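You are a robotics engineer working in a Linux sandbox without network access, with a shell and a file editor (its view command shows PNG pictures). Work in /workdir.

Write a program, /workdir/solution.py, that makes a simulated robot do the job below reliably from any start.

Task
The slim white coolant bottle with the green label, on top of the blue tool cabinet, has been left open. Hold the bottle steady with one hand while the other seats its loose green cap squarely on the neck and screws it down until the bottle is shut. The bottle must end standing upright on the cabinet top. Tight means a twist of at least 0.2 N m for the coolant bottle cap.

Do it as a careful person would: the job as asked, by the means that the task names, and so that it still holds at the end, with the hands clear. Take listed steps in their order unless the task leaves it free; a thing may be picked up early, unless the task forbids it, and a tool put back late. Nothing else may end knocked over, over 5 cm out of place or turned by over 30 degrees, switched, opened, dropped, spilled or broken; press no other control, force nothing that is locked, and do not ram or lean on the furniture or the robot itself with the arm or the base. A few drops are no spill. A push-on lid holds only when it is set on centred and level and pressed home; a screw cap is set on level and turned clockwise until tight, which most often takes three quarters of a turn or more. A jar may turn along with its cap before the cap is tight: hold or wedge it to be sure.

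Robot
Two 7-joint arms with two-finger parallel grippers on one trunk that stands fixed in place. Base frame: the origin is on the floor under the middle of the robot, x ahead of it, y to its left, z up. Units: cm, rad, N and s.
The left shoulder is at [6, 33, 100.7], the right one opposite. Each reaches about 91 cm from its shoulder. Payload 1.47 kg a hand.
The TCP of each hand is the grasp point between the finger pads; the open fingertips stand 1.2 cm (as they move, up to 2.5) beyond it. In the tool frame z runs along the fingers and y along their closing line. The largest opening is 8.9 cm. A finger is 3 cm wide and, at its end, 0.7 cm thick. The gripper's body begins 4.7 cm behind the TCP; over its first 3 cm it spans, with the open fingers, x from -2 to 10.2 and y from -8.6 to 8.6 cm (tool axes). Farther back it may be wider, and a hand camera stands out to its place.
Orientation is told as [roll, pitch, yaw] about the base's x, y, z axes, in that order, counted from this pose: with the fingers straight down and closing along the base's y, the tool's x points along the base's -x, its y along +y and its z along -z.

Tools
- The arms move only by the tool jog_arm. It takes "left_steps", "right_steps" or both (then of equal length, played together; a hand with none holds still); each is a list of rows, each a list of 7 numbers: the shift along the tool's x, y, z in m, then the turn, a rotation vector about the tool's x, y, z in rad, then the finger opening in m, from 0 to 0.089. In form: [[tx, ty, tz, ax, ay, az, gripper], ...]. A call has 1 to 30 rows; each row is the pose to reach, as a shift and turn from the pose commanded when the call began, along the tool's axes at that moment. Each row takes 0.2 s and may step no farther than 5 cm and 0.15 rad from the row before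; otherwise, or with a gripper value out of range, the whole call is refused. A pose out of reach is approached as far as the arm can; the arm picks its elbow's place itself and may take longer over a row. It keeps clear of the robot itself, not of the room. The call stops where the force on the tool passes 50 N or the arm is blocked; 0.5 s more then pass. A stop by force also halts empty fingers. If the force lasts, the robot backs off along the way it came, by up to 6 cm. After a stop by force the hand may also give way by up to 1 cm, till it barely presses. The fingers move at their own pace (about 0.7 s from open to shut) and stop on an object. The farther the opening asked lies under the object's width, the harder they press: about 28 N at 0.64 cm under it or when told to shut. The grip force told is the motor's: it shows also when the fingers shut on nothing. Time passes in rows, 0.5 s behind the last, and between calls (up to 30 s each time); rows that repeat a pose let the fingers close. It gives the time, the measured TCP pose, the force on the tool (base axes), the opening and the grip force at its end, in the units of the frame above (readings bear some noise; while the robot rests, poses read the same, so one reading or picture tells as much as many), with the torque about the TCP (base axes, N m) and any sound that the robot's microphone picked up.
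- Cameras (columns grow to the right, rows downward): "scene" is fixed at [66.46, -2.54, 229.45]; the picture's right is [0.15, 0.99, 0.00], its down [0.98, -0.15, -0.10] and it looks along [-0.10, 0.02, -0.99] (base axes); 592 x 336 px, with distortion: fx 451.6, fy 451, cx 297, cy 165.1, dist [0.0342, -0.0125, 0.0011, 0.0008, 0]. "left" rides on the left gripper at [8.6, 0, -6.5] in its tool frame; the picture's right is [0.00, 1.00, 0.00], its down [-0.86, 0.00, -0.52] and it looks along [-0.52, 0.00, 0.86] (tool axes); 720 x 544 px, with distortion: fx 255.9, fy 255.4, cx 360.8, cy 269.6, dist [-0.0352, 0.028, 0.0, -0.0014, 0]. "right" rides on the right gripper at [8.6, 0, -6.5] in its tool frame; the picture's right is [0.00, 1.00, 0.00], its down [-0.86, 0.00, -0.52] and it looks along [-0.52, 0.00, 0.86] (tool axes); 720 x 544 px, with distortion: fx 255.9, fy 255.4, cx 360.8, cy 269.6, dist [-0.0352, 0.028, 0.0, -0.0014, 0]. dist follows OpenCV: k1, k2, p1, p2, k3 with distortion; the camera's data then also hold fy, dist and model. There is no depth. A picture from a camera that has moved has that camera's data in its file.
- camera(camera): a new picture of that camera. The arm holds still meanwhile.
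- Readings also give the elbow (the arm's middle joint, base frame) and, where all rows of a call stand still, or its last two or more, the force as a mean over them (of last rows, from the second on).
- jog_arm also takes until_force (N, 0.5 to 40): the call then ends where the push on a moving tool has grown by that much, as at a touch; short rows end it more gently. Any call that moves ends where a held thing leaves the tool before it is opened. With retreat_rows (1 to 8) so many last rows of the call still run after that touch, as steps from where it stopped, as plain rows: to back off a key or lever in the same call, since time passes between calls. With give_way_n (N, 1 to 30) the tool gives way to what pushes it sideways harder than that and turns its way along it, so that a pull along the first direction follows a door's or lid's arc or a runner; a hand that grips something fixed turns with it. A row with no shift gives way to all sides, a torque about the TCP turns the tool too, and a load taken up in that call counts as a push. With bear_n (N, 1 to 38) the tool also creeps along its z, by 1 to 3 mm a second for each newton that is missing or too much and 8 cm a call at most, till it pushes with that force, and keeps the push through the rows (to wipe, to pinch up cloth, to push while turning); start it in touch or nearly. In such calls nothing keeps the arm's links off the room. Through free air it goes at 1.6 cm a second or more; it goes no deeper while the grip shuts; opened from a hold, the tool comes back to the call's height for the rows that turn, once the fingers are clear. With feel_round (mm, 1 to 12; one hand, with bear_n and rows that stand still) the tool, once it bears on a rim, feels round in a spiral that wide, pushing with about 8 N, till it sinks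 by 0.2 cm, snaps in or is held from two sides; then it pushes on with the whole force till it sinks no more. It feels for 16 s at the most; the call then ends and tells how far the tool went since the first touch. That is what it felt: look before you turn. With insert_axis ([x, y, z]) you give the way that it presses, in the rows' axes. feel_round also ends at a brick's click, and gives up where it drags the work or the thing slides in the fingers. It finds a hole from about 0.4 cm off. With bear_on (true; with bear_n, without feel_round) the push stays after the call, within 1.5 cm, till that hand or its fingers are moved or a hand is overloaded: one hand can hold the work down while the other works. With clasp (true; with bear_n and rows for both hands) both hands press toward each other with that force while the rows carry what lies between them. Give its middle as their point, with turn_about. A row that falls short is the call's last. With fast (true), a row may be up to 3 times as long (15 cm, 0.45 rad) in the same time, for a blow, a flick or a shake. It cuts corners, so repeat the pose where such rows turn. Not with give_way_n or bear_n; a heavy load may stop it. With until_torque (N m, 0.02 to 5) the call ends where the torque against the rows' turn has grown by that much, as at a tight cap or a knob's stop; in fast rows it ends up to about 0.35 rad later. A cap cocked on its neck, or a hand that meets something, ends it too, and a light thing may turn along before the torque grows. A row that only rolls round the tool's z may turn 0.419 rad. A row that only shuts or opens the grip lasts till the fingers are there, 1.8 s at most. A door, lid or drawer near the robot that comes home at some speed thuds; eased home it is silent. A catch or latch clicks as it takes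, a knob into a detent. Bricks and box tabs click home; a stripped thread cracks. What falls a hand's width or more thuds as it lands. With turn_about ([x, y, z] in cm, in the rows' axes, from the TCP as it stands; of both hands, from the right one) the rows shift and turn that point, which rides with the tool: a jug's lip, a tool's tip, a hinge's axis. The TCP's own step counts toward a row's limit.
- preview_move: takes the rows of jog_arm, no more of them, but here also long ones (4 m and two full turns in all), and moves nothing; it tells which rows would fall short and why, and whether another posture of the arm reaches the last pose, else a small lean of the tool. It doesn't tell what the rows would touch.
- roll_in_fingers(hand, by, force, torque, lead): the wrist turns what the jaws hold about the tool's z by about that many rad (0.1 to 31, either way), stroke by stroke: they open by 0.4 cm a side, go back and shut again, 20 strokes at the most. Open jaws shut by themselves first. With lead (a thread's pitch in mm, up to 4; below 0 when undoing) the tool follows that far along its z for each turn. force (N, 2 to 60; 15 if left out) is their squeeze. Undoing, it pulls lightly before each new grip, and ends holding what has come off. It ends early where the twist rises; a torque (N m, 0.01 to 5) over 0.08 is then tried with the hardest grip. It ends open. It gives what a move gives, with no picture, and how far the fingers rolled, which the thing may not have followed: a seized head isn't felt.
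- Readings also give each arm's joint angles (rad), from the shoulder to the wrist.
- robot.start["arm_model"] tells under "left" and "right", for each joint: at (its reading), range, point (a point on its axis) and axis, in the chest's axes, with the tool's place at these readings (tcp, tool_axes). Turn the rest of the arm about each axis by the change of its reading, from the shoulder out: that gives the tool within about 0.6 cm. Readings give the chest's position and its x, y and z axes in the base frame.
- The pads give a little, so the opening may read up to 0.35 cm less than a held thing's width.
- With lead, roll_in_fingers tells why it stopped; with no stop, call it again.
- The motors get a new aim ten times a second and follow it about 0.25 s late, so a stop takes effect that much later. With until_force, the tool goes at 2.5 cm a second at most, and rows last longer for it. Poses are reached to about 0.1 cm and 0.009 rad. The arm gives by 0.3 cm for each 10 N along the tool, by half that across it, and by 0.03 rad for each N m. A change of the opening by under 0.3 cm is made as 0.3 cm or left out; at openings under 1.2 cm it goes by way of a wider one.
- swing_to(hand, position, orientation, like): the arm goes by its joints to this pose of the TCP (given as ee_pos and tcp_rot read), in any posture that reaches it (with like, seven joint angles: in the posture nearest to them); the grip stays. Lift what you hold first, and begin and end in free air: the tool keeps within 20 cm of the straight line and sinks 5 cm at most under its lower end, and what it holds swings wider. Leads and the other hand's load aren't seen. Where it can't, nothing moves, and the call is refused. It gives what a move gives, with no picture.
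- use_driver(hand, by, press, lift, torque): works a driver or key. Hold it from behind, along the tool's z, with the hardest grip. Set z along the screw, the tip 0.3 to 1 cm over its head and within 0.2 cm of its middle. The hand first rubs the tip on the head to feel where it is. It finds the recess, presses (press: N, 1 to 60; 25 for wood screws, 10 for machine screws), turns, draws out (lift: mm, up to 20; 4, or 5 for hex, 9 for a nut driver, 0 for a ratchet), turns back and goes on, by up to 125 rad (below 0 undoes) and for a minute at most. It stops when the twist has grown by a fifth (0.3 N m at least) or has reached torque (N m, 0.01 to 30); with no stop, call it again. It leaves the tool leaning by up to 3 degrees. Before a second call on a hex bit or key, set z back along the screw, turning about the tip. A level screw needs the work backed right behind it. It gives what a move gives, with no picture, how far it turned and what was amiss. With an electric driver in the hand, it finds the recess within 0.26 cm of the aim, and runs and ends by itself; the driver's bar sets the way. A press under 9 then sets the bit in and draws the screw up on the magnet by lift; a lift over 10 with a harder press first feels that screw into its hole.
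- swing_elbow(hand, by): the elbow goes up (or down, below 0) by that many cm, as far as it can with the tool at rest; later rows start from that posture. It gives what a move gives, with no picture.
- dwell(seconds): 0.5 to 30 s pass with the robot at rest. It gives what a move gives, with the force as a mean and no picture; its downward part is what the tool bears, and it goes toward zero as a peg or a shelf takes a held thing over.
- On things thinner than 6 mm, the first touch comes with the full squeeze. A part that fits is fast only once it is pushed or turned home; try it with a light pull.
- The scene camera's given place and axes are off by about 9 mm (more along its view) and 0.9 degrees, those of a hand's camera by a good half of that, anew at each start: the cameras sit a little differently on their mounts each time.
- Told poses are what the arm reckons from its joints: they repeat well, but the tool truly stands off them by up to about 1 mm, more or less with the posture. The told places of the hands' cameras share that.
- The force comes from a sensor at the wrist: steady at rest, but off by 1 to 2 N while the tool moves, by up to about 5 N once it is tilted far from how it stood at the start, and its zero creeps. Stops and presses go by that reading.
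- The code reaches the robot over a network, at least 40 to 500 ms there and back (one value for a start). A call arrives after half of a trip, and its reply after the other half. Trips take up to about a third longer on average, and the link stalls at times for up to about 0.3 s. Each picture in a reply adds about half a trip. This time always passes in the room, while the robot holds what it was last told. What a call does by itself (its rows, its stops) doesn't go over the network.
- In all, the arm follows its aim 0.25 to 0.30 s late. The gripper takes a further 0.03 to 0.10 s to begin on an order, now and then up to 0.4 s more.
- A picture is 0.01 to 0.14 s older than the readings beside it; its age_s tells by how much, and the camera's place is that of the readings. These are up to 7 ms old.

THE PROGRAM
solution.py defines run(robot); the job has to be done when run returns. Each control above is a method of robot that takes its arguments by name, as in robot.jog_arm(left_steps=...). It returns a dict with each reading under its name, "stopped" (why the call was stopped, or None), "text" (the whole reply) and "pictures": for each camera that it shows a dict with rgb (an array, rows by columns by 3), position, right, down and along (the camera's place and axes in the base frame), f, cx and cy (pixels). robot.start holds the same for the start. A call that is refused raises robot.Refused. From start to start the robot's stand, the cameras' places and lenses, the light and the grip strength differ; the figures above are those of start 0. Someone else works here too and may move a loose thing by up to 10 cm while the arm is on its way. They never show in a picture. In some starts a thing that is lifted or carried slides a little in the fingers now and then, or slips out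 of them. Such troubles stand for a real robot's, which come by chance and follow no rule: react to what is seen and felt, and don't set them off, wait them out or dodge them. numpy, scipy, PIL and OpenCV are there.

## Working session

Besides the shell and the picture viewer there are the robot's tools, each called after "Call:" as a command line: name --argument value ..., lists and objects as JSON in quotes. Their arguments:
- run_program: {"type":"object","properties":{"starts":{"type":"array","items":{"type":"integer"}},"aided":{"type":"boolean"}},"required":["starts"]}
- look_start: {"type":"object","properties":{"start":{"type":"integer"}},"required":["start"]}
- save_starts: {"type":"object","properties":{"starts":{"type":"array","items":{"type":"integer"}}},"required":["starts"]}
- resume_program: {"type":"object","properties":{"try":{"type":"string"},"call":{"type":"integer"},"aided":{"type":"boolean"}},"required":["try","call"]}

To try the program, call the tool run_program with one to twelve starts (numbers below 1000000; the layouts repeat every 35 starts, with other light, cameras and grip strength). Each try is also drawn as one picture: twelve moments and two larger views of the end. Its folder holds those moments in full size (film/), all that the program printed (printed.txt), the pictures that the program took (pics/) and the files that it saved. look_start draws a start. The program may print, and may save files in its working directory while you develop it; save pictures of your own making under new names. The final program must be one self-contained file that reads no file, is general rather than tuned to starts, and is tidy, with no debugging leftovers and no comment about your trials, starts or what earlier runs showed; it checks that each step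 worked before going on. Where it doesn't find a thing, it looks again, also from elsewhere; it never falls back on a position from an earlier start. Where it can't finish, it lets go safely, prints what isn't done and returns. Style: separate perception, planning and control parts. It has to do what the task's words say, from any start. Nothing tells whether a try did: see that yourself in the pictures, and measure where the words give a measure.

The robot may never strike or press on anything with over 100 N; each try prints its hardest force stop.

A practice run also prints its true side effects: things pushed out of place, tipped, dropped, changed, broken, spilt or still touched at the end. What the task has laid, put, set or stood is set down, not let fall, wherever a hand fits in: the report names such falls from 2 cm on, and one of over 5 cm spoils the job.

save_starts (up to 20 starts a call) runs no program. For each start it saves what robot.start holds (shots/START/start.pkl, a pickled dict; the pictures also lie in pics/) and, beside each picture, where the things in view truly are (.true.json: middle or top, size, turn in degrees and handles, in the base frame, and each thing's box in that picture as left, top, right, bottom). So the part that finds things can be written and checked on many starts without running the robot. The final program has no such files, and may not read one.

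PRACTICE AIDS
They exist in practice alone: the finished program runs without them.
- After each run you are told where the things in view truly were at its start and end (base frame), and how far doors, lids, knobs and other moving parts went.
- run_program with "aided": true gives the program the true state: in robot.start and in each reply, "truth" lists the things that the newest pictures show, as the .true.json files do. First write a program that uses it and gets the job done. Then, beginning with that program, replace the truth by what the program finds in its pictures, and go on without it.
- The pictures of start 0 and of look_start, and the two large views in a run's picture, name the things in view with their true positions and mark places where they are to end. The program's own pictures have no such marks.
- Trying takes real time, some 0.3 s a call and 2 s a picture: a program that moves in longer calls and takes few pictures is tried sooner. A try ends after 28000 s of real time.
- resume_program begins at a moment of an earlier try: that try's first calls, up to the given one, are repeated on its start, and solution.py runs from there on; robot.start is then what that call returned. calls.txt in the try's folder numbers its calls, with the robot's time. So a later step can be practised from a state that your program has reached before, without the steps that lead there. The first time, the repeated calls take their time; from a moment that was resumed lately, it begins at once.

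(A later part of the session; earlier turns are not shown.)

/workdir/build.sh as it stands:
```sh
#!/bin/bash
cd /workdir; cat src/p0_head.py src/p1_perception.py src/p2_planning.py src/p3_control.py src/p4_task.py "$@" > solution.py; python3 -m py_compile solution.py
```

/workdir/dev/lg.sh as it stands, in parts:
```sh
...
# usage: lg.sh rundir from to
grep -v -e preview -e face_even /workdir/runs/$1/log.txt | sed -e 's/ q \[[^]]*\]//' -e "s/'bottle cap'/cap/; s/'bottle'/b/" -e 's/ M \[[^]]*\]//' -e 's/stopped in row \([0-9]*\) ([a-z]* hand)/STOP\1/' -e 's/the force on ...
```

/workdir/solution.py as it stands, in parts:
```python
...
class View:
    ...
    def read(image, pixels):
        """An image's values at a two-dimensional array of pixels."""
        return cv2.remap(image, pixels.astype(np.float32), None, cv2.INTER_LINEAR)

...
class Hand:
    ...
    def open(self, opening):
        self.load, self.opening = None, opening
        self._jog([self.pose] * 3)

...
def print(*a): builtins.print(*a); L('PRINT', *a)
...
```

Call:
run_program --starts '[76,77,78,79,80,81,82,83,84,85,86,87]' --aided true

```text
start 76: the program ran to its end; ended at 124 s after 68 calls; force stops 0; side effects: none; picture: runs/026_start76/film.png
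truly, at the start (base frame, cm): coolant bottle middle [70.9, 4.1, 105.9], turned 135.0 degrees
truly, at the end (base frame, cm): coolant bottle middle [70.9, 4.1, 105.9], turned 133.0 degrees; coolant bottle cap middle [70.9, 4.1, 115.4], turned -129.0 degrees; measuring jug middle [79.9, 7.8, 103.2], turned -125.0 degrees; top tool cabinet drawer middle [78.0, 6.9, 86.3], slid to 0.0 (shut 0.0, open 37.5); folded cleaning cloth middle [76.7, -17.3, 97.0], turned 135.0 degrees; second tool cabinet drawer middle [78.0, 6.9, 75.5], slid to 0.0 (shut 0.0, open 37.5); lid middle [102.5, 7.8, 122.0], turned -155.0 degrees; mixing paddle middle [88.7, -22.3, 96.6], turned -135.0 degrees
truly, parts that move: top tool cabinet drawer slides from 0 (shut) to 375 (open) mm: 0 at the start, 0 to 0 on the way, 0 at the end; second tool cabinet drawer slides from 0 (shut) to 375 (open) mm: 0 at the start, 0 to 0 on the way, 0 at the end; third tool cabinet drawer slides from 0 (shut) to 375 (open) mm: 0 at the start, 0 to 0 on the way, 0 at the end
The bottle is shut: 0.74 turns, twist 0.34 N m.

start 77: the program ran to its end; ended at 133 s after 89 calls; force stops 0; side effects: none; picture: runs/026_start77/film.png
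truly, at the start (base frame, cm): coolant bottle middle [78.0, 11.2, 105.9], turned 135.0 degrees
truly, at the end (base frame, cm): coolant bottle middle [76.4, 10.0, 105.9], turned 129.0 degrees; coolant bottle cap middle [76.4, 10.0, 115.4], turned -161.0 degrees; measuring jug middle [87.0, 14.8, 103.2], turned -125.0 degrees; top tool cabinet drawer middle [85.0, 14.0, 86.3], slid to 0.0 (shut 0.0, open 37.5); folded cleaning cloth middle [83.8, -10.3, 97.0], turned 135.0 degrees; second tool cabinet drawer middle [85.0, 14.0, 75.5], slid to 0.0 (shut 0.0, open 37.5); mixing paddle middle [95.8, -15.2, 96.6], turned -135.0 degrees; lid middle [109.6, 14.8, 122.0], turned -155.0 degrees
truly, parts that move: top tool cabinet drawer slides from 0 (shut) to 375 (open) mm: 0 at the start, 0 to 0 on the way, 0 at the end; second tool cabinet drawer slides from 0 (shut) to 375 (open) mm: 0 at the start, 0 to 0 on the way, 0 at the end; third tool cabinet drawer slides from 0 (shut) to 375 (open) mm: 0 at the start, 0 to 0 on the way, 0 at the end
Setback: what the right hand held slipped out.
The bottle is shut: 0.75 turns, twist 0.32 N m.

start 78: the program ran to its end; ended at 109 s after 71 calls; force stops 0; side effects: none; picture: runs/026_start78/film.png
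truly, at the start (base frame, cm): coolant bottle middle [74.4, 7.6, 105.9], turned 135.0 degrees
truly, at the end (base frame, cm): coolant bottle middle [74.4, 7.6, 105.9], turned 133.0 degrees; coolant bottle cap middle [74.4, 7.6, 115.4], turned -135.0 degrees; measuring jug middle [83.4, 11.3, 103.2], turned -125.0 degrees; top tool cabinet drawer middle [81.5, 10.4, 86.3], slid to 0.0 (shut 0.0, open 37.5); folded cleaning cloth middle [80.3, -13.8, 97.0], turned 135.0 degrees; second tool cabinet drawer middle [81.5, 10.4, 75.5], slid to 0.0 (shut 0.0, open 37.5); mixing paddle middle [92.3, -18.7, 96.6], turned -135.0 degrees; lid middle [106.1, 11.3, 122.0], turned -155.0 degrees
truly, parts that move: top tool cabinet drawer slides from 0 (shut) to 375 (open) mm: 0 at the start, 0 to 0 on the way, 0 at the end; second tool cabinet drawer slides from 0 (shut) to 375 (open) mm: 0 at the start, 0 to 0 on the way, 0 at the end; third tool cabinet drawer slides from 0 (shut) to 375 (open) mm: 0 at the start, 0 to 0 on the way, 0 at the end
The bottle is shut: 0.75 turns, twist 0.39 N m.

start 79: the program ran to its end; ended at 111 s after 71 calls; force stops 0; side effects: none; picture: runs/026_start79/film.png
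truly, at the start (base frame, cm): coolant bottle middle [70.9, 4.1, 105.9], turned 135.0 degrees; coolant bottle cap middle [60.1, -6.4, 96.8], turned 135.0 degrees
truly, at the end (base frame, cm): coolant bottle middle [70.9, 4.0, 105.9], turned 132.0 degrees; coolant bottle cap middle [70.9, 4.0, 115.4], turned -133.0 degrees; measuring jug middle [79.9, 7.8, 103.2], turned -125.0 degrees; top tool cabinet drawer middle [78.0, 6.9, 86.3], slid to 0.0 (shut 0.0, open 37.5); folded cleaning cloth middle [76.7, -17.3, 97.0], turned 135.0 degrees; second tool cabinet drawer middle [78.0, 6.9, 75.5], slid to 0.0 (shut 0.0, open 37.5); lid middle [102.5, 7.8, 122.0], turned -155.0 degrees; mixing paddle middle [88.7, -22.3, 96.6], turned -135.0 degrees
truly, parts that move: top tool cabinet drawer slides from 0 (shut) to 375 (open) mm: 0 at the start, 0 to 0 on the way, 0 at the end; second tool cabinet drawer slides from 0 (shut) to 375 (open) mm: 0 at the start, 0 to 0 on the way, 0 at the end; third tool cabinet drawer slides from 0 (shut) to 375 (open) mm: 0 at the start, 0 to 0 on the way, 0 at the end
The bottle is shut: 0.75 turns, twist 0.41 N m.

start 80: the program ran to its end; ended at 124 s after 79 calls; force stops 0; side effects: none; picture: runs/026_start80/film.png
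truly, at the start (base frame, cm): coolant bottle middle [78.0, 11.2, 105.9], turned 135.0 degrees
truly, at the end (base frame, cm): coolant bottle middle [76.3, 10.0, 105.9], turned 132.0 degrees; coolant bottle cap middle [76.3, 10.0, 115.4], turned -135.0 degrees; measuring jug middle [87.0, 14.8, 103.2], turned -125.0 degrees; top tool cabinet drawer middle [85.0, 14.0, 86.3], slid to 0.0 (shut 0.0, open 37.5); folded cleaning cloth middle [83.8, -10.3, 97.0], turned 135.0 degrees; second tool cabinet drawer middle [85.0, 14.0, 75.5], slid to 0.0 (shut 0.0, open 37.5); mixing paddle middle [95.8, -15.2, 96.6], turned -135.0 degrees; lid middle [109.6, 14.8, 122.0], turned -155.0 degrees
truly, parts that move: top tool cabinet drawer slides from 0 (shut) to 375 (open) mm: 0 at the start, 0 to 0 on the way, 0 at the end; second tool cabinet drawer slides from 0 (shut) to 375 (open) mm: 0 at the start, 0 to 0 on the way, 0 at the end; third tool cabinet drawer slides from 0 (shut) to 375 (open) mm: 0 at the start, 0 to 0 on the way, 0 at the end
The bottle is shut: 0.76 turns, twist 0.38 N m.

start 81: the program ran to its end; ended at 140 s after 86 calls; force stops 0; side effects: none; picture: runs/026_start81/film.png
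truly, at the start (base frame, cm): coolant bottle middle [74.4, 7.6, 105.9], turned 135.0 degrees
truly, at the end (base frame, cm): coolant bottle middle [74.7, 7.9, 105.9], turned 134.0 degrees; coolant bottle cap middle [74.7, 7.9, 115.3], turned -137.0 degrees; measuring jug middle [83.4, 11.3, 103.2], turned -125.0 degrees; top tool cabinet drawer middle [81.5, 10.4, 86.3], slid to 0.0 (shut 0.0, open 37.5); folded cleaning cloth middle [80.3, -13.8, 97.0], turned 135.0 degrees; second tool cabinet drawer middle [81.5, 10.4, 75.5], slid to 0.0 (shut 0.0, open 37.5); lid middle [106.1, 11.3, 122.0], turned -155.0 degrees; mixing paddle middle [92.3, -18.7, 96.6], turned -135.0 degrees
truly, parts that move: top tool cabinet drawer slides from 0 (shut) to 375 (open) mm: 0 at the start, 0 to 0 on the way, 0 at the end; second tool cabinet drawer slides from 0 (shut) to 375 (open) mm: 0 at the start, 0 to 0 on the way, 0 at the end; third tool cabinet drawer slides from 0 (shut) to 375 (open) mm: 0 at the start, 0 to 0 on the way, 0 at the end
The bottle is shut: 0.76 turns, twist 0.61 N m.

start 82: the program ran to its end; ended at 213 s after 124 calls; force stops 0; side effects: none; picture: runs/026_start82/film.png
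truly, at the start (base frame, cm): coolant bottle middle [70.9, 4.1, 105.9], turned 135.0 degrees; coolant bottle cap middle [60.1, -6.4, 96.8], turned 135.0 degrees
truly, at the end (base frame, cm): coolant bottle middle [71.0, 4.3, 105.9], turned 135.0 degrees; coolant bottle cap middle [71.0, 4.3, 115.4], turned -112.0 degrees; measuring jug middle [79.9, 7.8, 103.2], turned -125.0 degrees; top tool cabinet drawer middle [78.0, 6.9, 86.3], slid to 0.0 (shut 0.0, open 37.5); folded cleaning cloth middle [76.7, -17.3, 97.0], turned 135.0 degrees; second tool cabinet drawer middle [78.0, 6.9, 75.5], slid to 0.0 (shut 0.0, open 37.5); lid middle [102.5, 7.8, 122.0], turned -155.0 degrees; mixing paddle middle [88.7, -22.3, 96.6], turned -135.0 degrees
truly, parts that move: top tool cabinet drawer slides from 0 (shut) to 375 (open) mm: 0 at the start, 0 to 0 on the way, 0 at the end; second tool cabinet drawer slides from 0 (shut) to 375 (open) mm: 0 at the start, 0 to 0 on the way, 0 at the end; third tool cabinet drawer slides from 0 (shut) to 375 (open) mm: 0 at the start, 0 to 0 on the way, 0 at the end
Setback: what the right hand held slipped out.
Setback: what the right hand held slipped out.
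The bottle is shut: 0.74 turns, twist 0.29 N m.

start 83: the program ran to its end; ended at 118 s after 77 calls; force stops 0; side effects: none; picture: runs/026_start83/film.png
truly, at the start (base frame, cm): coolant bottle middle [78.0, 11.2, 105.9], turned 135.0 degrees
truly, at the end (base frame, cm): coolant bottle middle [76.4, 10.3, 105.9], turned 133.0 degrees; coolant bottle cap middle [76.4, 10.3, 115.4], turned -132.0 degrees; measuring jug middle [87.0, 14.8, 103.2], turned -125.0 degrees; top tool cabinet drawer middle [85.0, 14.0, 86.3], slid to 0.0 (shut 0.0, open 37.5); folded cleaning cloth middle [83.8, -10.3, 97.0], turned 135.0 degrees; second tool cabinet drawer middle [85.0, 14.0, 75.5], slid to 0.0 (shut 0.0, open 37.5); mixing paddle middle [95.8, -15.2, 96.6], turned -135.0 degrees; lid middle [109.6, 14.8, 122.0], turned -155.0 degrees
truly, parts that move: top tool cabinet drawer slides from 0 (shut) to 375 (open) mm: 0 at the start, 0 to 0 on the way, 0 at the end; second tool cabinet drawer slides from 0 (shut) to 375 (open) mm: 0 at the start, 0 to 0 on the way, 0 at the end; third tool cabinet drawer slides from 0 (shut) to 375 (open) mm: 0 at the start, 0 to 0 on the way, 0 at the end
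The bottle is shut: 0.75 turns, twist 0.34 N m.

start 84: the program ran to its end; ended at 135 s after 70 calls; force stops 0; side effects: none; picture: runs/026_start84/film.png
truly, at the start (base frame, cm): coolant bottle middle [74.4, 7.6, 105.9], turned 135.0 degrees
truly, at the end (base frame, cm): coolant bottle middle [74.4, 7.6, 105.9], turned 132.0 degrees; coolant bottle cap middle [74.4, 7.6, 115.4], turned -135.0 degrees; measuring jug middle [83.4, 11.3, 103.2], turned -125.0 degrees; top tool cabinet drawer middle [81.5, 10.4, 86.3], slid to 0.0 (shut 0.0, open 37.5); folded cleaning cloth middle [80.3, -13.8, 97.0], turned 135.0 degrees; second tool cabinet drawer middle [81.5, 10.4, 75.5], slid to 0.0 (shut 0.0, open 37.5); mixing paddle middle [92.3, -18.7, 96.6], turned -135.0 degrees; lid middle [106.1, 11.3, 122.0], turned -155.0 degrees
truly, parts that move: top tool cabinet drawer slides from 0 (shut) to 375 (open) mm: 0 at the start, 0 to 0 on the way, 0 at the end; second tool cabinet drawer slides from 0 (shut) to 375 (open) mm: 0 at the start, 0 to 0 on the way, 0 at the end; third tool cabinet drawer slides from 0 (shut) to 375 (open) mm: 0 at the start, 0 to 0 on the way, 0 at the end
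The bottle is shut: 0.75 turns, twist 0.36 N m.

start 85: the program ran to its end; ended at 113 s after 69 calls; force stops 0; side effects: none; picture: runs/026_start85/film.png
truly, at the start (base frame, cm): coolant bottle middle [70.9, 4.1, 105.9], turned 135.0 degrees; coolant bottle cap middle [60.1, -6.4, 96.8], turned 135.0 degrees
truly, at the end (base frame, cm): coolant bottle middle [70.9, 4.1, 105.9], turned 133.0 degrees; coolant bottle cap middle [70.9, 4.1, 115.4], turned -130.0 degrees; measuring jug middle [79.9, 7.8, 103.2], turned -125.0 degrees; top tool cabinet drawer middle [78.0, 6.9, 86.3], slid to 0.0 (shut 0.0, open 37.5); folded cleaning cloth middle [76.7, -17.3, 97.0], turned 135.0 degrees; second tool cabinet drawer middle [78.0, 6.9, 75.5], slid to 0.0 (shut 0.0, open 37.5); lid middle [102.5, 7.8, 122.0], turned -155.0 degrees; mixing paddle middle [88.7, -22.3, 96.6], turned -135.0 degrees
truly, parts that move: top tool cabinet drawer slides from 0 (shut) to 375 (open) mm: 0 at the start, 0 to 0 on the way, 0 at the end; second tool cabinet drawer slides from 0 (shut) to 375 (open) mm: 0 at the start, 0 to 0 on the way, 0 at the end; third tool cabinet drawer slides from 0 (shut) to 375 (open) mm: 0 at the start, 0 to 0 on the way, 0 at the end
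The bottle is shut: 0.74 turns, twist 0.35 N m.

start 86: the program ran to its end; ended at 243 s after 131 calls; force stops 0; side effects: none; picture: runs/026_start86/film.png
truly, at the start (base frame, cm): coolant bottle middle [78.0, 11.2, 105.9], turned 135.0 degrees
truly, at the end (base frame, cm): coolant bottle middle [76.1, 9.8, 105.9], turned 130.0 degrees; coolant bottle cap middle [76.1, 9.8, 115.4], turned -140.0 degrees; measuring jug middle [87.0, 14.8, 103.2], turned -125.0 degrees; top tool cabinet drawer middle [85.0, 14.0, 86.3], slid to 0.0 (shut 0.0, open 37.5); folded cleaning cloth middle [83.8, -10.3, 97.0], turned 135.0 degrees; second tool cabinet drawer middle [85.0, 14.0, 75.5], slid to 0.0 (shut 0.0, open 37.5); mixing paddle middle [95.8, -15.2, 96.6], turned -135.0 degrees
truly, parts that move: top tool cabinet drawer slides from 0 (shut) to 375 (open) mm: 0 at the start, 0 to 0 on the way, 0 at the end; second tool cabinet drawer slides from 0 (shut) to 375 (open) mm: 0 at the start, 0 to 0 on the way, 0 at the end; third tool cabinet drawer slides from 0 (shut) to 375 (open) mm: 0 at the start, 0 to 0 on the way, 0 at the end
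Setback: what the right hand held slipped out.
Setback: what the right hand held slipped out.
The bottle is shut: 0.75 turns, twist 0.38 N m.

start 87: the program ran to its end; ended at 132 s after 82 calls; force stops 0; side effects: none; picture: runs/026_start87/film.png
truly, at the start (base frame, cm): coolant bottle middle [74.4, 7.6, 105.9], turned 135.0 degrees
truly, at the end (base frame, cm): coolant bottle middle [74.5, 7.7, 105.9], turned 133.0 degrees; coolant bottle cap middle [74.5, 7.7, 115.4], turned -129.0 degrees; measuring jug middle [83.4, 11.3, 103.2], turned -125.0 degrees; top tool cabinet drawer middle [81.5, 10.4, 86.3], slid to 0.0 (shut 0.0, open 37.5); folded cleaning cloth middle [80.3, -13.8, 97.0], turned 135.0 degrees; second tool cabinet drawer middle [81.5, 10.4, 75.5], slid to 0.0 (shut 0.0, open 37.5); lid middle [106.1, 11.3, 122.0], turned -155.0 degrees; mixing paddle middle [92.3, -18.7, 96.6], turned -135.0 degrees
truly, parts that move: top tool cabinet drawer slides from 0 (shut) to 375 (open) mm: 0 at the start, 0 to 0 on the way, 0 at the end; second tool cabinet drawer slides from 0 (shut) to 375 (open) mm: 0 at the start, 0 to 0 on the way, 0 at the end; third tool cabinet drawer slides from 0 (shut) to 375 (open) mm: 0 at the start, 0 to 0 on the way, 0 at the end
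The bottle is shut: 0.73 turns, twist 0.32 N m.
```

```bash
cd /workdir && python3 dev/sum.py 026 | cut -c1-160; python3 dev/al.py 026; for s in 82 81; do grep -B3 -A12 "^>tighten" runs/026_start$s/log.txt | sed -e 's/ q \[[^]]*\]//' | cut -c1-130 | head -32; echo; done
```

```text
026_start76 ['123'] m0.02 t0.26 d0.88 <0.74 turns, twist 0.34 N m.> -0.01  0.01  1.  ]
026_start77 ['132'] m0.03 MOVE t0.53 <SLIP.> t0.01 d0.84 <0.75 turns, twist 0.32 N m.> 0. 0. 1.]) 0.0s
026_start78 ['108'] m0.03 t0.29 d0.93 <0.75 turns, twist 0.39 N m.> -0.01  0.01  1.  ]
026_start79 ['110'] m0.04 t0.00 d0.82 <0.75 turns, twist 0.41 N m.> -0.03  0.03  1.  ]
026_start80 ['123'] m0.04 MOVE t0.97 d0.99 <0.76 turns, twist 0.38 N m.> -0.03  0.01  1.  ]
026_start81 ['139'] m0.05 t-0.06 d-0.24 FEEL d0.70 <0.76 turns, twist 0.61 N m.> -0. -0.  1.]) 0.0s
026_start82 ['213'] m0.02 t0.27 <SLIP.> t-0.02 <SLIP.> R:down  R:edge t-0.02 d-0.06 FEEL d0.87 <0.74 turns, twist 0.29 N m.> -0.01  0.01  1.  ]
026_start83 ['118'] m0.01 MOVE t-0.00 d0.90 <0.75 turns, twist 0.34 N m.> -0.04  0.04  1.  ]
026_start84 ['133'] m0.01 t0.30 d0.91 <0.75 turns, twist 0.36 N m.> -0.03  0.01  1.  ]
026_start85 ['112'] m0.03 t-0.25 d0.03 FEEL d0.96 <0.74 turns, twist 0.35 N m.> 0. 0. 1.]) 0.0s
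026_start86 ['241'] m0.03 MOVE t-0.31 <SLIP.> R:up R:up  t0.01 <SLIP.> t-0.09 d0.87 <0.75 turns, twist 0.38 N m.> -0.02  0.01  1.  ]
026_start87 ['131'] m0.14 t-0.71 d1.01 <0.73 turns, twist 0.32 N m.>  0.03 -0.02  1.  ]
026_start76 err [0.05 0.13] drift [-0.07 -0.08] tot [-0.02  0.05] capz-tcp -1.98 ['0.88', '0.88'] 
026_start77 err [-0.03  0.11] drift [-0.06  0.01] tot [-0.09  0.12] capz-tcp -2.04 ['0.84', '0.84'] 
026_start78 err [0.02 0.06] drift [-0.01 -0.03] tot [0.   0.03] capz-tcp -2.03 ['0.93', '0.93'] 
026_start79 err [ 0.06 -0.03] drift [-0.03  0.04] tot [0.03 0.01] capz-tcp -2.00 ['0.82', '0.82'] 
026_start80 err [-0.01  0.01] drift [-0.04  0.01] tot [-0.05  0.01] capz-tcp -2.02 ['0.99', '0.99'] 
026_start81 err [0.21 0.02] drift [-0.04  0.01] tot [0.17 0.03] capz-tcp -2.17 ['-0.24', '0.70'] ('FEEL', array([-0.12,  0.01]))
026_start82 err [-0.07 -0.01] drift [-0.02  0.1 ] tot [-0.09  0.1 ] capz-tcp -2.07 ['-0.06', '0.87'] ('FEEL', array([ 0.07, -0.06]))
026_start83 err [0.08 0.06] drift [-0.07  0.01] tot [0.01 0.07] capz-tcp -1.77 ['0.90', '0.90'] 
026_start84 err [0.1  0.05] drift [-0.06  0.04] tot [0.04 0.09] capz-tcp -2.05 ['0.91', '0.91'] 
026_start85 err [-0.06 -0.05] drift [-0.04 -0.04] tot [-0.1  -0.09] capz-tcp -1.93 ['0.03', '0.96'] ('FEEL', array([0.08, 0.15]))
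026_start86 err [-0.04 -0.01] drift [-0.08 -0.01] tot [-0.12 -0.02] capz-tcp -1.88 ['0.87', '0.87'] 
026_start87 err [-0.04  0.1 ] drift [ 0.   -0.02] tot [-0.03  0.08] capz-tcp -2.00 ['1.01', '1.01'] 
[ 0.    0.04 -0.04  0.01] [0.08 0.05 0.02 0.04]
   #110 [195] r n=7  [70.62, 3.62, 117.39] F [-0.2, 0.6, 0.2] M [-0.06, 0.05, -0.02] gap 5.2   
   #111 [196] r n=3  [70.58, 3.64, 117.39] F [-0.1, 0.1, 0.2] M [-0.02, 0.08, -0.01] gap 3.72   
   #112 [199] r n=7 {'until_torque': 0.2} [70.28, 4.19, 117.38] F [0.1, 0.5, 0.2] M [0.06, -0.04, -0.19] gap 3.72 stopped in row 7
>tighten  [ 71.11   4.38 115.66] -0.01 0.03
   #113 [200] r n=1  [70.29, 4.14, 117.34] F [-0.5, -0.4, -0.3] M [-0.08, -0.06, 0.24] gap 3.72   
   #114 [200] r n=1  [70.3, 4.17, 117.34] F [-0.8, -0.9, 0.0] M [-0.02, -0.03, 0.35] gap 3.72   
   #115 [201] r n=1  [70.29, 4.18, 117.33] F [-1.0, -0.4, 0.1] M [-0.08, -0.04, 0.35] gap 3.72   
   #116 [202] r n=1  [70.31, 4.22, 117.36] F [-0.5, -0.7, 0.1] M [-0.1, 0.01, 0.38] gap 3.72   
   #117 [204] r n=3  [70.32, 4.25, 117.39] F [-0.4, -0.2, -0.3] M [-0.01, -0.05, 0.09] gap 5.25   
  = tighten 0.29 0.0s
  = screw_down (0.74 0.29) 0.1s
   #118 [205] r n=3  [70.32, 4.26, 117.38] F [-0.3, -0.2, -0.3] M [-0.01, -0.04, 0.09] gap 5.85   
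   #119 [206] r n=3  [68.29, 4.0, 120.36] F [0.2, -0.1, 0.0] M [-0.03, 0.02, 0.07] gap 5.85   
   #120 [208] r n=4  [60.8, -1.79, 121.97] F [0.0, 0.1, 0.0] M [-0.04, 0.04, 0.03] gap 8.89   
>check_result 
   #121 [210] l n=3  [70.73, 4.56, 104.19] F [0.1, -0.6, 0.1] M [0.01, 0.01, 0.05] gap 8.89   

   #44 [78] r n=7  [74.38, 7.26, 117.66] F [-1.9, 0.2, -1.1] M [0.1, -0.23, -0.21] gap 5.24   
   #45 [80] r n=3  [74.4, 7.24, 117.64] F [-2.1, 0.7, -1.2] M [0.06, -0.26, -0.27] gap 3.72   
   #46 [82] r n=7 {'until_torque': 0.2} [74.19, 7.73, 117.58] F [-2.7, -1.2, 1.7] M [0.0, 0.02, -0.02] gap 3.72   
>tighten  [ 75.01   7.85 115.77] -0.29 0.05
   #47 [83] r n=1  [74.13, 7.8, 117.57] F [-1.4, -1.5, 1.4] M [-0.02, -0.19, -0.02] gap 3.72   
   #48 [84] r n=1  [74.2, 7.87, 117.58] F [-2.5, -2.7, 0.4] M [-0.08, -0.15, -0.04] gap 3.72   
   #49 [85] r n=1  [74.21, 7.87, 117.57] F [-2.0, -2.2, 0.5] M [-0.12, -0.07, -0.04] gap 3.72   
   #50 [86] r n=1  [74.15, 7.86, 117.56] F [-2.3, -3.0, 1.7] M [-0.24, -0.04, 0.05] gap 3.72   
   #51 [87] r n=3  [74.2, 8.0, 117.53] F [-2.4, 0.2, 0.0] M [-0.01, -0.12, -0.02] gap 5.19   
  = tighten 0.09 0.0s
   #52 [90] r n=9  [74.45, 7.19, 117.58] F [-2.3, 0.5, -1.1] M [0.06, -0.26, -0.28] gap 5.19   
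   #53 [92] r n=3  [74.44, 7.22, 117.55] F [-2.4, 0.6, -0.7] M [0.01, -0.24, -0.27] gap 3.72   
   #54 [94] r n=7 {'until_torque': 0.2} [74.24, 7.72, 117.49] F [-3.2, -2.0, -0.4] M [0.0, -0.16, -0.01] gap 3.72   
>tighten  [ 75.01   7.85 115.77] -0.29 0.05
   #55 [95] r n=1  [74.19, 7.74, 117.48] F [-2.6, -2.8, -0.2] M [-0.18, 0.0, 0.0] gap 3.72   
   #56 [96] r n=1  [74.17, 7.8, 117.46] F [-2.7, -2.7, 0.1] M [-0.23, 0.01, 0.01] gap 3.72   
   #57 [97] r n=1  [74.16, 7.81, 117.46] F [-2.3, -3.0, 0.1] M [-0.26, -0.04, 0.01] gap 3.72   
   #58 [98] r n=1  [74.18, 7.84, 117.45] F [-3.1, -2.9, 0.9] M [-0.28, 0.04, 0.02] gap 3.72   
   #59 [99] r n=3  [74.17, 7.96, 117.45] F [-2.2, -0.1, -0.2] M [0.0, -0.15, 0.01] gap 5.24   
  = tighten 0.03 0.0s
   #60 [102] r n=9  [74.37, 7.25, 117.47] F [-2.2, 0.4, -1.1] M [0.08, -0.26, -0.26] gap 5.24   
   #61 [104] r n=3  [74.4, 7.23, 117.46] F [-1.9, 0.3, -1.0] M [0.06, -0.24, -0.24] gap 3.72   
   #62 [106] r n=7 {'until_torque': 0.2} [74.21, 7.71, 117.44] F [-2.4, -1.0, -0.1] M [-0.05, -0.1, -0.07] gap 3.72   
   #63 [108] r n=3  [74.21, 7.82, 117.43] F [-2.0, 0.1, -0.4] M [0.0, -0.17, -0.04] gap 5.24   
   #64 [110] r n=7  [74.45, 7.32, 117.4] F [-1.9, 0.6, -0.5] M [0.01, -0.18, -0.22] gap 5.24   
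   #65 [111] r n=3  [74.47, 7.2, 117.35] F [-2.4, 0.4, -1.0] M [0.08, -0.25, -0.27] gap 3.72   
   #66 [113] r n=7 {'until_torque': 0.2} [74.25, 7.5, 117.33] F [-1.0, 0.4, -0.3] M [-0.23, -0.35, -0.53] gap 3.72 stopped in row 
>tighten  [ 75.01   7.85 115.77] -0.29 0.05
   #67 [114] r n=1  [74.25, 7.54, 117.32] F [-1.9, -0.1, -0.9] M [0.02, -0.28, 0.06] gap 3.72   
   #68 [115] r n=1  [74.23, 7.54, 117.32] F [-2.8, -0.3, -1.1] M [0.03, -0.27, 0.11] gap 3.72   
   #69 [117] r n=3  [74.23, 7.58, 117.31] F [-2.1, 0.3, -0.7] M [0.02, -0.22, -0.16] gap 5.19   
  = tighten 0.27 0.0s
```

```bash
cd /workdir && ./build.sh && (python3 -m pyflakes solution.py || true); awk 'length>119{print FILENAME": "FNR": "length}' solution.py; python3 - <<'E'
import ast,re,collections
s=open('/workdir/solution.py').read();t=ast.parse(s)
names=set()
for n in ast.walk(t):
    if isinstance(n,(ast.FunctionDef,ast.ClassDef)): names.add(n.name)
    if isinstance(n,ast.Name) and isinstance(n.ctx,ast.Store): names.add(n.id)
    if isinstance(n,ast.alias): names.add(n.asname or n.name)
    if isinstance(n,ast.Attribute) and isinstance(n.ctx,ast.Store): names.add(n.attr)
for x in sorted(names):
    if len(re.findall(r'\b'+re.escape(x)+r'\b',s))<2: print('once:',x)
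E
grep -n -i -e "truth" -e "open(" -e "debug" -e "trial" -e "#" solution.py | grep -v -e "# ---" ; wc solution.py
```

```text
16:# The things.
23:# The robot.
87:# Perception
448:# Planning
451:WORK_LEAN = 60 * DEG        # the neck is out of reach for a hand that points straight down
456:TIP_GAP = 0.35              # between the fingertips and what the gripped cap lies on
459:SHORT_OF_NECK = 5.5         # from here the camera sees the rim beyond the held cap
460:STANDOFF = 19.0             # where the left hand waits, short of the bottle
652:def lies_in_the_open(room, cap):
813:# Control
938:    def open(self, opening):
955:# The job
967:        self.mount = None       # of the right camera, once it is measured
969:        self.height_doubt = 2.0     # of what the right camera tells, until the fingers have felt the mat
972:        self.bottle_shift = np.zeros(3)     # how far the left hand has moved the bottle
973:        self.cap_place = None   # where to look for the cap first
974:        self.held = None        # the cap in the right tool's frame
975:        self.set_down = None    # the cap as the right hand last left it
977:        self.on_neck = False    # the right hand is at a cap that touches the neck
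1148:        self.left.open(2 * BOTTLE_RADIUS + 0.8)
1161:            self.left.open(FULL_OPENING)
1220:        self.right.open(CAP_OPENING + 0.6)
1300:            self.right.open(CAP_OPENING)
1328:        self.right.open(CAP_OPENING)
1357:            self.right.open(CAP_OPENING + 0.6)
1384:        grip = self.prepare(cap) if cap.upright and lies_in_the_open(self.room, cap) else None
 1453  7488 66386 solution.py
python3.13: No module named pyflakes
```

Call:
run_program --starts '[1001,2017,3130,4242,5355,6468,7571,8684,9797,10810,11923,13036]'

```text
start 1001: the program ran to its end; ended at 131 s after 70 calls; force stops 0; side effects: none; picture: runs/027_start1001/film.png
truly, at the start (base frame, cm): coolant bottle middle [70.9, 4.1, 105.9], turned 135.0 degrees; coolant bottle cap middle [60.1, -6.4, 96.8], turned 135.0 degrees
truly, at the end (base frame, cm): coolant bottle middle [70.9, 4.0, 105.9], turned 132.0 degrees; coolant bottle cap middle [70.9, 4.0, 115.4], turned -132.0 degrees; measuring jug middle [79.9, 7.8, 103.2], turned -125.0 degrees; top tool cabinet drawer middle [78.0, 6.9, 86.3], slid to 0.0 (shut 0.0, open 37.5); folded cleaning cloth middle [76.7, -17.3, 97.0], turned 135.0 degrees; second tool cabinet drawer middle [78.0, 6.9, 75.5], slid to 0.0 (shut 0.0, open 37.5); lid middle [102.5, 7.8, 122.0], turned -155.0 degrees; mixing paddle middle [88.7, -22.3, 96.6], turned -135.0 degrees
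truly, parts that move: top tool cabinet drawer slides from 0 (shut) to 375 (open) mm: 0 at the start, 0 to 0 on the way, 0 at the end; second tool cabinet drawer slides from 0 (shut) to 375 (open) mm: 0 at the start, 0 to 0 on the way, 0 at the end; third tool cabinet drawer slides from 0 (shut) to 375 (open) mm: 0 at the start, 0 to 0 on the way, 0 at the end
The bottle is shut: 0.75 turns, twist 0.38 N m.

start 2017: the program ran to its end; ended at 127 s after 77 calls; force stops 0; side effects: none; picture: runs/027_start2017/film.png
truly, at the start (base frame, cm): coolant bottle middle [78.0, 11.2, 105.9], turned 135.0 degrees
truly, at the end (base frame, cm): coolant bottle middle [76.1, 9.9, 105.9], turned 130.0 degrees; coolant bottle cap middle [76.1, 9.9, 115.4], turned -135.0 degrees; measuring jug middle [87.0, 14.8, 103.2], turned -125.0 degrees; top tool cabinet drawer middle [85.0, 14.0, 86.3], slid to 0.0 (shut 0.0, open 37.5); folded cleaning cloth middle [83.8, -10.3, 97.0], turned 135.0 degrees; second tool cabinet drawer middle [85.0, 14.0, 75.5], slid to 0.0 (shut 0.0, open 37.5); mixing paddle middle [95.8, -15.2, 96.6], turned -135.0 degrees
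truly, parts that move: top tool cabinet drawer slides from 0 (shut) to 375 (open) mm: 0 at the start, 0 to 0 on the way, 0 at the end; second tool cabinet drawer slides from 0 (shut) to 375 (open) mm: 0 at the start, 0 to 0 on the way, 0 at the end; third tool cabinet drawer slides from 0 (shut) to 375 (open) mm: 0 at the start, 0 to 0 on the way, 0 at the end
The bottle is shut: 0.75 turns, twist 0.34 N m.

start 3130: the program ran to its end; ended at 111 s after 68 calls; force stops 0; side effects: none; picture: runs/027_start3130/film.png
truly, at the start (base frame, cm): coolant bottle middle [70.9, 4.1, 105.9], turned 135.0 degrees; coolant bottle cap middle [60.1, -6.4, 96.8], turned 135.0 degrees
truly, at the end (base frame, cm): coolant bottle middle [70.9, 3.9, 105.9], turned 132.0 degrees; coolant bottle cap middle [70.9, 3.9, 115.4], turned -132.0 degrees; measuring jug middle [79.9, 7.8, 103.2], turned -125.0 degrees; top tool cabinet drawer middle [78.0, 6.9, 86.3], slid to 0.0 (shut 0.0, open 37.5); folded cleaning cloth middle [76.7, -17.3, 97.0], turned 135.0 degrees; second tool cabinet drawer middle [78.0, 6.9, 75.5], slid to 0.0 (shut 0.0, open 37.5); mixing paddle middle [88.7, -22.3, 96.6], turned -135.0 degrees; lid middle [102.5, 7.8, 122.0], turned -155.0 degrees
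truly, parts that move: top tool cabinet drawer slides from 0 (shut) to 375 (open) mm: 0 at the start, 0 to 0 on the way, 0 at the end; second tool cabinet drawer slides from 0 (shut) to 375 (open) mm: 0 at the start, 0 to 0 on the way, 0 at the end; third tool cabinet drawer slides from 0 (shut) to 375 (open) mm: 0 at the start, 0 to 0 on the way, 0 at the end
The bottle is shut: 0.75 turns, twist 0.33 N m.

start 4242: the program ran to its end; ended at 128 s after 76 calls; force stops 0; side effects: none; picture: runs/027_start4242/film.png
truly, at the start (base frame, cm): coolant bottle middle [78.0, 11.2, 105.9], turned 135.0 degrees
truly, at the end (base frame, cm): coolant bottle middle [76.4, 10.2, 105.9], turned 133.0 degrees; coolant bottle cap middle [76.4, 10.2, 115.4], turned -126.0 degrees; measuring jug middle [87.0, 14.8, 103.2], turned -125.0 degrees; top tool cabinet drawer middle [85.0, 14.0, 86.3], slid to 0.0 (shut 0.0, open 37.5); folded cleaning cloth middle [83.8, -10.3, 97.0], turned 135.0 degrees; second tool cabinet drawer middle [85.0, 14.0, 75.5], slid to 0.0 (shut 0.0, open 37.5); mixing paddle middle [95.8, -15.2, 96.6], turned -135.0 degrees; lid middle [109.6, 14.8, 122.0], turned -155.0 degrees
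truly, parts that move: top tool cabinet drawer slides from 0 (shut) to 375 (open) mm: 0 at the start, 0 to 0 on the way, 0 at the end; second tool cabinet drawer slides from 0 (shut) to 375 (open) mm: 0 at the start, 0 to 0 on the way, 0 at the end; third tool cabinet drawer slides from 0 (shut) to 375 (open) mm: 0 at the start, 0 to 0 on the way, 0 at the end
The bottle is shut: 0.75 turns, twist 0.32 N m.

start 5355: the program ran to its end; ended at 126 s after 81 calls; force stops 0; side effects: none; picture: runs/027_start5355/film.png
truly, at the start (base frame, cm): coolant bottle middle [70.9, 4.1, 105.9], turned 135.0 degrees; coolant bottle cap middle [60.1, -6.4, 96.8], turned 135.0 degrees
truly, at the end (base frame, cm): coolant bottle middle [70.9, 4.0, 105.9], turned 133.0 degrees; coolant bottle cap middle [70.9, 4.0, 115.4], turned -134.0 degrees; measuring jug middle [79.9, 7.8, 103.2], turned -125.0 degrees; top tool cabinet drawer middle [78.0, 6.9, 86.3], slid to 0.0 (shut 0.0, open 37.5); folded cleaning cloth middle [76.7, -17.3, 97.0], turned 135.0 degrees; second tool cabinet drawer middle [78.0, 6.9, 75.5], slid to 0.0 (shut 0.0, open 37.5); lid middle [102.5, 7.8, 122.0], turned -155.0 degrees; mixing paddle middle [88.7, -22.3, 96.6], turned -135.0 degrees
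truly, parts that move: top tool cabinet drawer slides from 0 (shut) to 375 (open) mm: 0 at the start, 0 to 0 on the way, 0 at the end; second tool cabinet drawer slides from 0 (shut) to 375 (open) mm: 0 at the start, 0 to 0 on the way, 0 at the end; third tool cabinet drawer slides from 0 (shut) to 375 (open) mm: 0 at the start, 0 to 0 on the way, 0 at the end
Setback: what the right hand held slipped out.
The bottle is shut: 0.75 turns, twist 0.35 N m.

start 6468: the program ran to its end; ended at 164 s after 87 calls; force stops 0; side effects: none; picture: runs/027_start6468/film.png
truly, at the start (base frame, cm): coolant bottle middle [78.0, 11.2, 105.9], turned 135.0 degrees
truly, at the end (base frame, cm): coolant bottle middle [76.2, 10.2, 105.9], turned 130.0 degrees; coolant bottle cap middle [76.2, 10.2, 115.3], turned -140.0 degrees; measuring jug middle [87.0, 14.8, 103.2], turned -125.0 degrees; top tool cabinet drawer middle [85.0, 14.0, 86.3], slid to 0.0 (shut 0.0, open 37.5); folded cleaning cloth middle [83.8, -10.3, 97.0], turned 135.0 degrees; second tool cabinet drawer middle [85.0, 14.0, 75.5], slid to 0.0 (shut 0.0, open 37.5); mixing paddle middle [95.8, -15.2, 96.6], turned -135.0 degrees; lid middle [109.6, 14.8, 122.0], turned -155.0 degrees
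truly, parts that move: top tool cabinet drawer slides from 0 (shut) to 375 (open) mm: 0 at the start, 0 to 0 on the way, 0 at the end; second tool cabinet drawer slides from 0 (shut) to 375 (open) mm: 0 at the start, 0 to 0 on the way, 0 at the end; third tool cabinet drawer slides from 0 (shut) to 375 (open) mm: 0 at the start, 0 to 0 on the way, 0 at the end
The bottle is shut: 0.78 turns, twist 0.42 N m.

start 7571: the program ran to its end; ended at 112 s after 67 calls; force stops 0; side effects: none; picture: runs/027_start7571/film.png
truly, at the start (base frame, cm): coolant bottle middle [74.4, 7.6, 105.9], turned 135.0 degrees
truly, at the end (base frame, cm): coolant bottle middle [74.4, 7.7, 105.9], turned 133.0 degrees; coolant bottle cap middle [74.4, 7.7, 115.4], turned -128.0 degrees; measuring jug middle [83.4, 11.3, 103.2], turned -125.0 degrees; top tool cabinet drawer middle [81.5, 10.4, 86.3], slid to 0.0 (shut 0.0, open 37.5); folded cleaning cloth middle [80.3, -13.8, 97.0], turned 135.0 degrees; second tool cabinet drawer middle [81.5, 10.4, 75.5], slid to 0.0 (shut 0.0, open 37.5); mixing paddle middle [92.3, -18.7, 96.6], turned -135.0 degrees; lid middle [106.1, 11.3, 122.0], turned -155.0 degrees
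truly, parts that move: top tool cabinet drawer slides from 0 (shut) to 375 (open) mm: 0 at the start, 0 to 0 on the way, 0 at the end; second tool cabinet drawer slides from 0 (shut) to 375 (open) mm: 0 at the start, 0 to 0 on the way, 0 at the end; third tool cabinet drawer slides from 0 (shut) to 375 (open) mm: 0 at the start, 0 to 0 on the way, 0 at the end
The bottle is shut: 0.74 turns, twist 0.32 N m.

start 8684: the program ran to its end; ended at 123 s after 78 calls; force stops 0; side effects: none; picture: runs/027_start8684/film.png
truly, at the start (base frame, cm): coolant bottle middle [78.0, 11.2, 105.9], turned 135.0 degrees
truly, at the end (base frame, cm): coolant bottle middle [76.2, 10.2, 105.9], turned 132.0 degrees; coolant bottle cap middle [76.2, 10.2, 115.4], turned -128.0 degrees; measuring jug middle [87.0, 14.8, 103.2], turned -125.0 degrees; top tool cabinet drawer middle [85.0, 14.0, 86.3], slid to 0.0 (shut 0.0, open 37.5); folded cleaning cloth middle [83.8, -10.3, 97.0], turned 135.0 degrees; second tool cabinet drawer middle [85.0, 14.0, 75.5], slid to 0.0 (shut 0.0, open 37.5); mixing paddle middle [95.8, -15.2, 96.6], turned -135.0 degrees; lid middle [109.6, 14.8, 122.0], turned -155.0 degrees
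truly, parts that move: top tool cabinet drawer slides from 0 (shut) to 375 (open) mm: 0 at the start, 0 to 0 on the way, 0 at the end; second tool cabinet drawer slides from 0 (shut) to 375 (open) mm: 0 at the start, 0 to 0 on the way, 0 at the end; third tool cabinet drawer slides from 0 (shut) to 375 (open) mm: 0 at the start, 0 to 0 on the way, 0 at the end
The bottle is shut: 0.76 turns, twist 0.34 N m.

start 9797: the program ran to its end; ended at 131 s after 70 calls; force stops 0; side effects: none; picture: runs/027_start9797/film.png
truly, at the start (base frame, cm): coolant bottle middle [74.4, 7.6, 105.9], turned 135.0 degrees
truly, at the end (base frame, cm): coolant bottle middle [74.4, 7.5, 105.9], turned 132.0 degrees; coolant bottle cap middle [74.4, 7.5, 115.4], turned -127.0 degrees; measuring jug middle [83.4, 11.3, 103.2], turned -125.0 degrees; top tool cabinet drawer middle [81.5, 10.4, 86.3], slid to 0.0 (shut 0.0, open 37.5); folded cleaning cloth middle [80.3, -13.8, 97.0], turned 135.0 degrees; second tool cabinet drawer middle [81.5, 10.4, 75.5], slid to 0.0 (shut 0.0, open 37.5); mixing paddle middle [92.3, -18.7, 96.6], turned -135.0 degrees; lid middle [106.1, 11.3, 122.0], turned -155.0 degrees
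truly, parts that move: top tool cabinet drawer slides from 0 (shut) to 375 (open) mm: 0 at the start, 0 to 0 on the way, 0 at the end; second tool cabinet drawer slides from 0 (shut) to 375 (open) mm: 0 at the start, 0 to 0 on the way, 0 at the end; third tool cabinet drawer slides from 0 (shut) to 375 (open) mm: 0 at the start, 0 to 0 on the way, 0 at the end
The bottle is shut: 0.74 turns, twist 0.32 N m.

start 10810: the program ran to its end; ended at 135 s after 75 calls; force stops 0; side effects: none; picture: runs/027_start10810/film.png
truly, at the start (base frame, cm): coolant bottle middle [78.0, 11.2, 105.9], turned 135.0 degrees
truly, at the end (base frame, cm): coolant bottle middle [75.7, 9.8, 105.9], turned 128.0 degrees; coolant bottle cap middle [75.7, 9.8, 115.4], turned -126.0 degrees; measuring jug middle [87.0, 14.8, 103.2], turned -125.0 degrees; top tool cabinet drawer middle [85.0, 14.0, 86.3], slid to 0.0 (shut 0.0, open 37.5); folded cleaning cloth middle [83.8, -10.3, 97.0], turned 135.0 degrees; second tool cabinet drawer middle [85.0, 14.0, 75.5], slid to 0.0 (shut 0.0, open 37.5); mixing paddle middle [95.8, -15.2, 96.6], turned -135.0 degrees
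truly, parts that move: top tool cabinet drawer slides from 0 (shut) to 375 (open) mm: 0 at the start, 0 to 0 on the way, 0 at the end; second tool cabinet drawer slides from 0 (shut) to 375 (open) mm: 0 at the start, 0 to 0 on the way, 0 at the end; third tool cabinet drawer slides from 0 (shut) to 375 (open) mm: 0 at the start, 0 to 0 on the way, 0 at the end
The bottle is shut: 0.75 turns, twist 0.35 N m.

start 11923: the program ran to its end; ended at 120 s after 69 calls; force stops 0; side effects: none; picture: runs/027_start11923/film.png
truly, at the start (base frame, cm): coolant bottle middle [74.4, 7.6, 105.9], turned 135.0 degrees
truly, at the end (base frame, cm): coolant bottle middle [74.6, 7.8, 105.9], turned 134.0 degrees; coolant bottle cap middle [74.6, 7.8, 115.4], turned -134.0 degrees; measuring jug middle [83.4, 11.3, 103.2], turned -125.0 degrees; top tool cabinet drawer middle [81.5, 10.4, 86.3], slid to 0.0 (shut 0.0, open 37.5); folded cleaning cloth middle [80.3, -13.8, 97.0], turned 135.0 degrees; second tool cabinet drawer middle [81.5, 10.4, 75.5], slid to 0.0 (shut 0.0, open 37.5); lid middle [106.1, 11.3, 122.0], turned -155.0 degrees; mixing paddle middle [92.3, -18.7, 96.6], turned -135.0 degrees
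truly, parts that move: top tool cabinet drawer slides from 0 (shut) to 375 (open) mm: 0 at the start, 0 to 0 on the way, 0 at the end; second tool cabinet drawer slides from 0 (shut) to 375 (open) mm: 0 at the start, 0 to 0 on the way, 0 at the end; third tool cabinet drawer slides from 0 (shut) to 375 (open) mm: 0 at the start, 0 to 0 on the way, 0 at the end
The bottle is shut: 0.75 turns, twist 0.37 N m.

start 13036: the program ran to its end; ended at 134 s after 83 calls; force stops 0; side effects: none; picture: runs/027_start13036/film.png
truly, at the start (base frame, cm): coolant bottle middle [78.0, 11.2, 105.9], turned 135.0 degrees
truly, at the end (base frame, cm): coolant bottle middle [76.6, 10.2, 105.9], turned 129.0 degrees; coolant bottle cap middle [76.6, 10.2, 115.4], turned -133.0 degrees; measuring jug middle [87.0, 14.8, 103.2], turned -125.0 degrees; top tool cabinet drawer middle [85.0, 14.0, 86.3], slid to 0.0 (shut 0.0, open 37.5); folded cleaning cloth middle [83.8, -10.3, 97.0], turned 135.0 degrees; second tool cabinet drawer middle [85.0, 14.0, 75.5], slid to 0.0 (shut 0.0, open 37.5); mixing paddle middle [95.8, -15.2, 96.6], turned -135.0 degrees; lid middle [109.6, 14.8, 122.0], turned -155.0 degrees
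truly, parts that move: top tool cabinet drawer slides from 0 (shut) to 375 (open) mm: 0 at the start, 0 to 0 on the way, 0 at the end; second tool cabinet drawer slides from 0 (shut) to 375 (open) mm: 0 at the start, 0 to 0 on the way, 0 at the end; third tool cabinet drawer slides from 0 (shut) to 375 (open) mm: 0 at the start, 0 to 0 on the way, 0 at the end
The bottle is shut: 0.76 turns, twist 0.34 N m.
```

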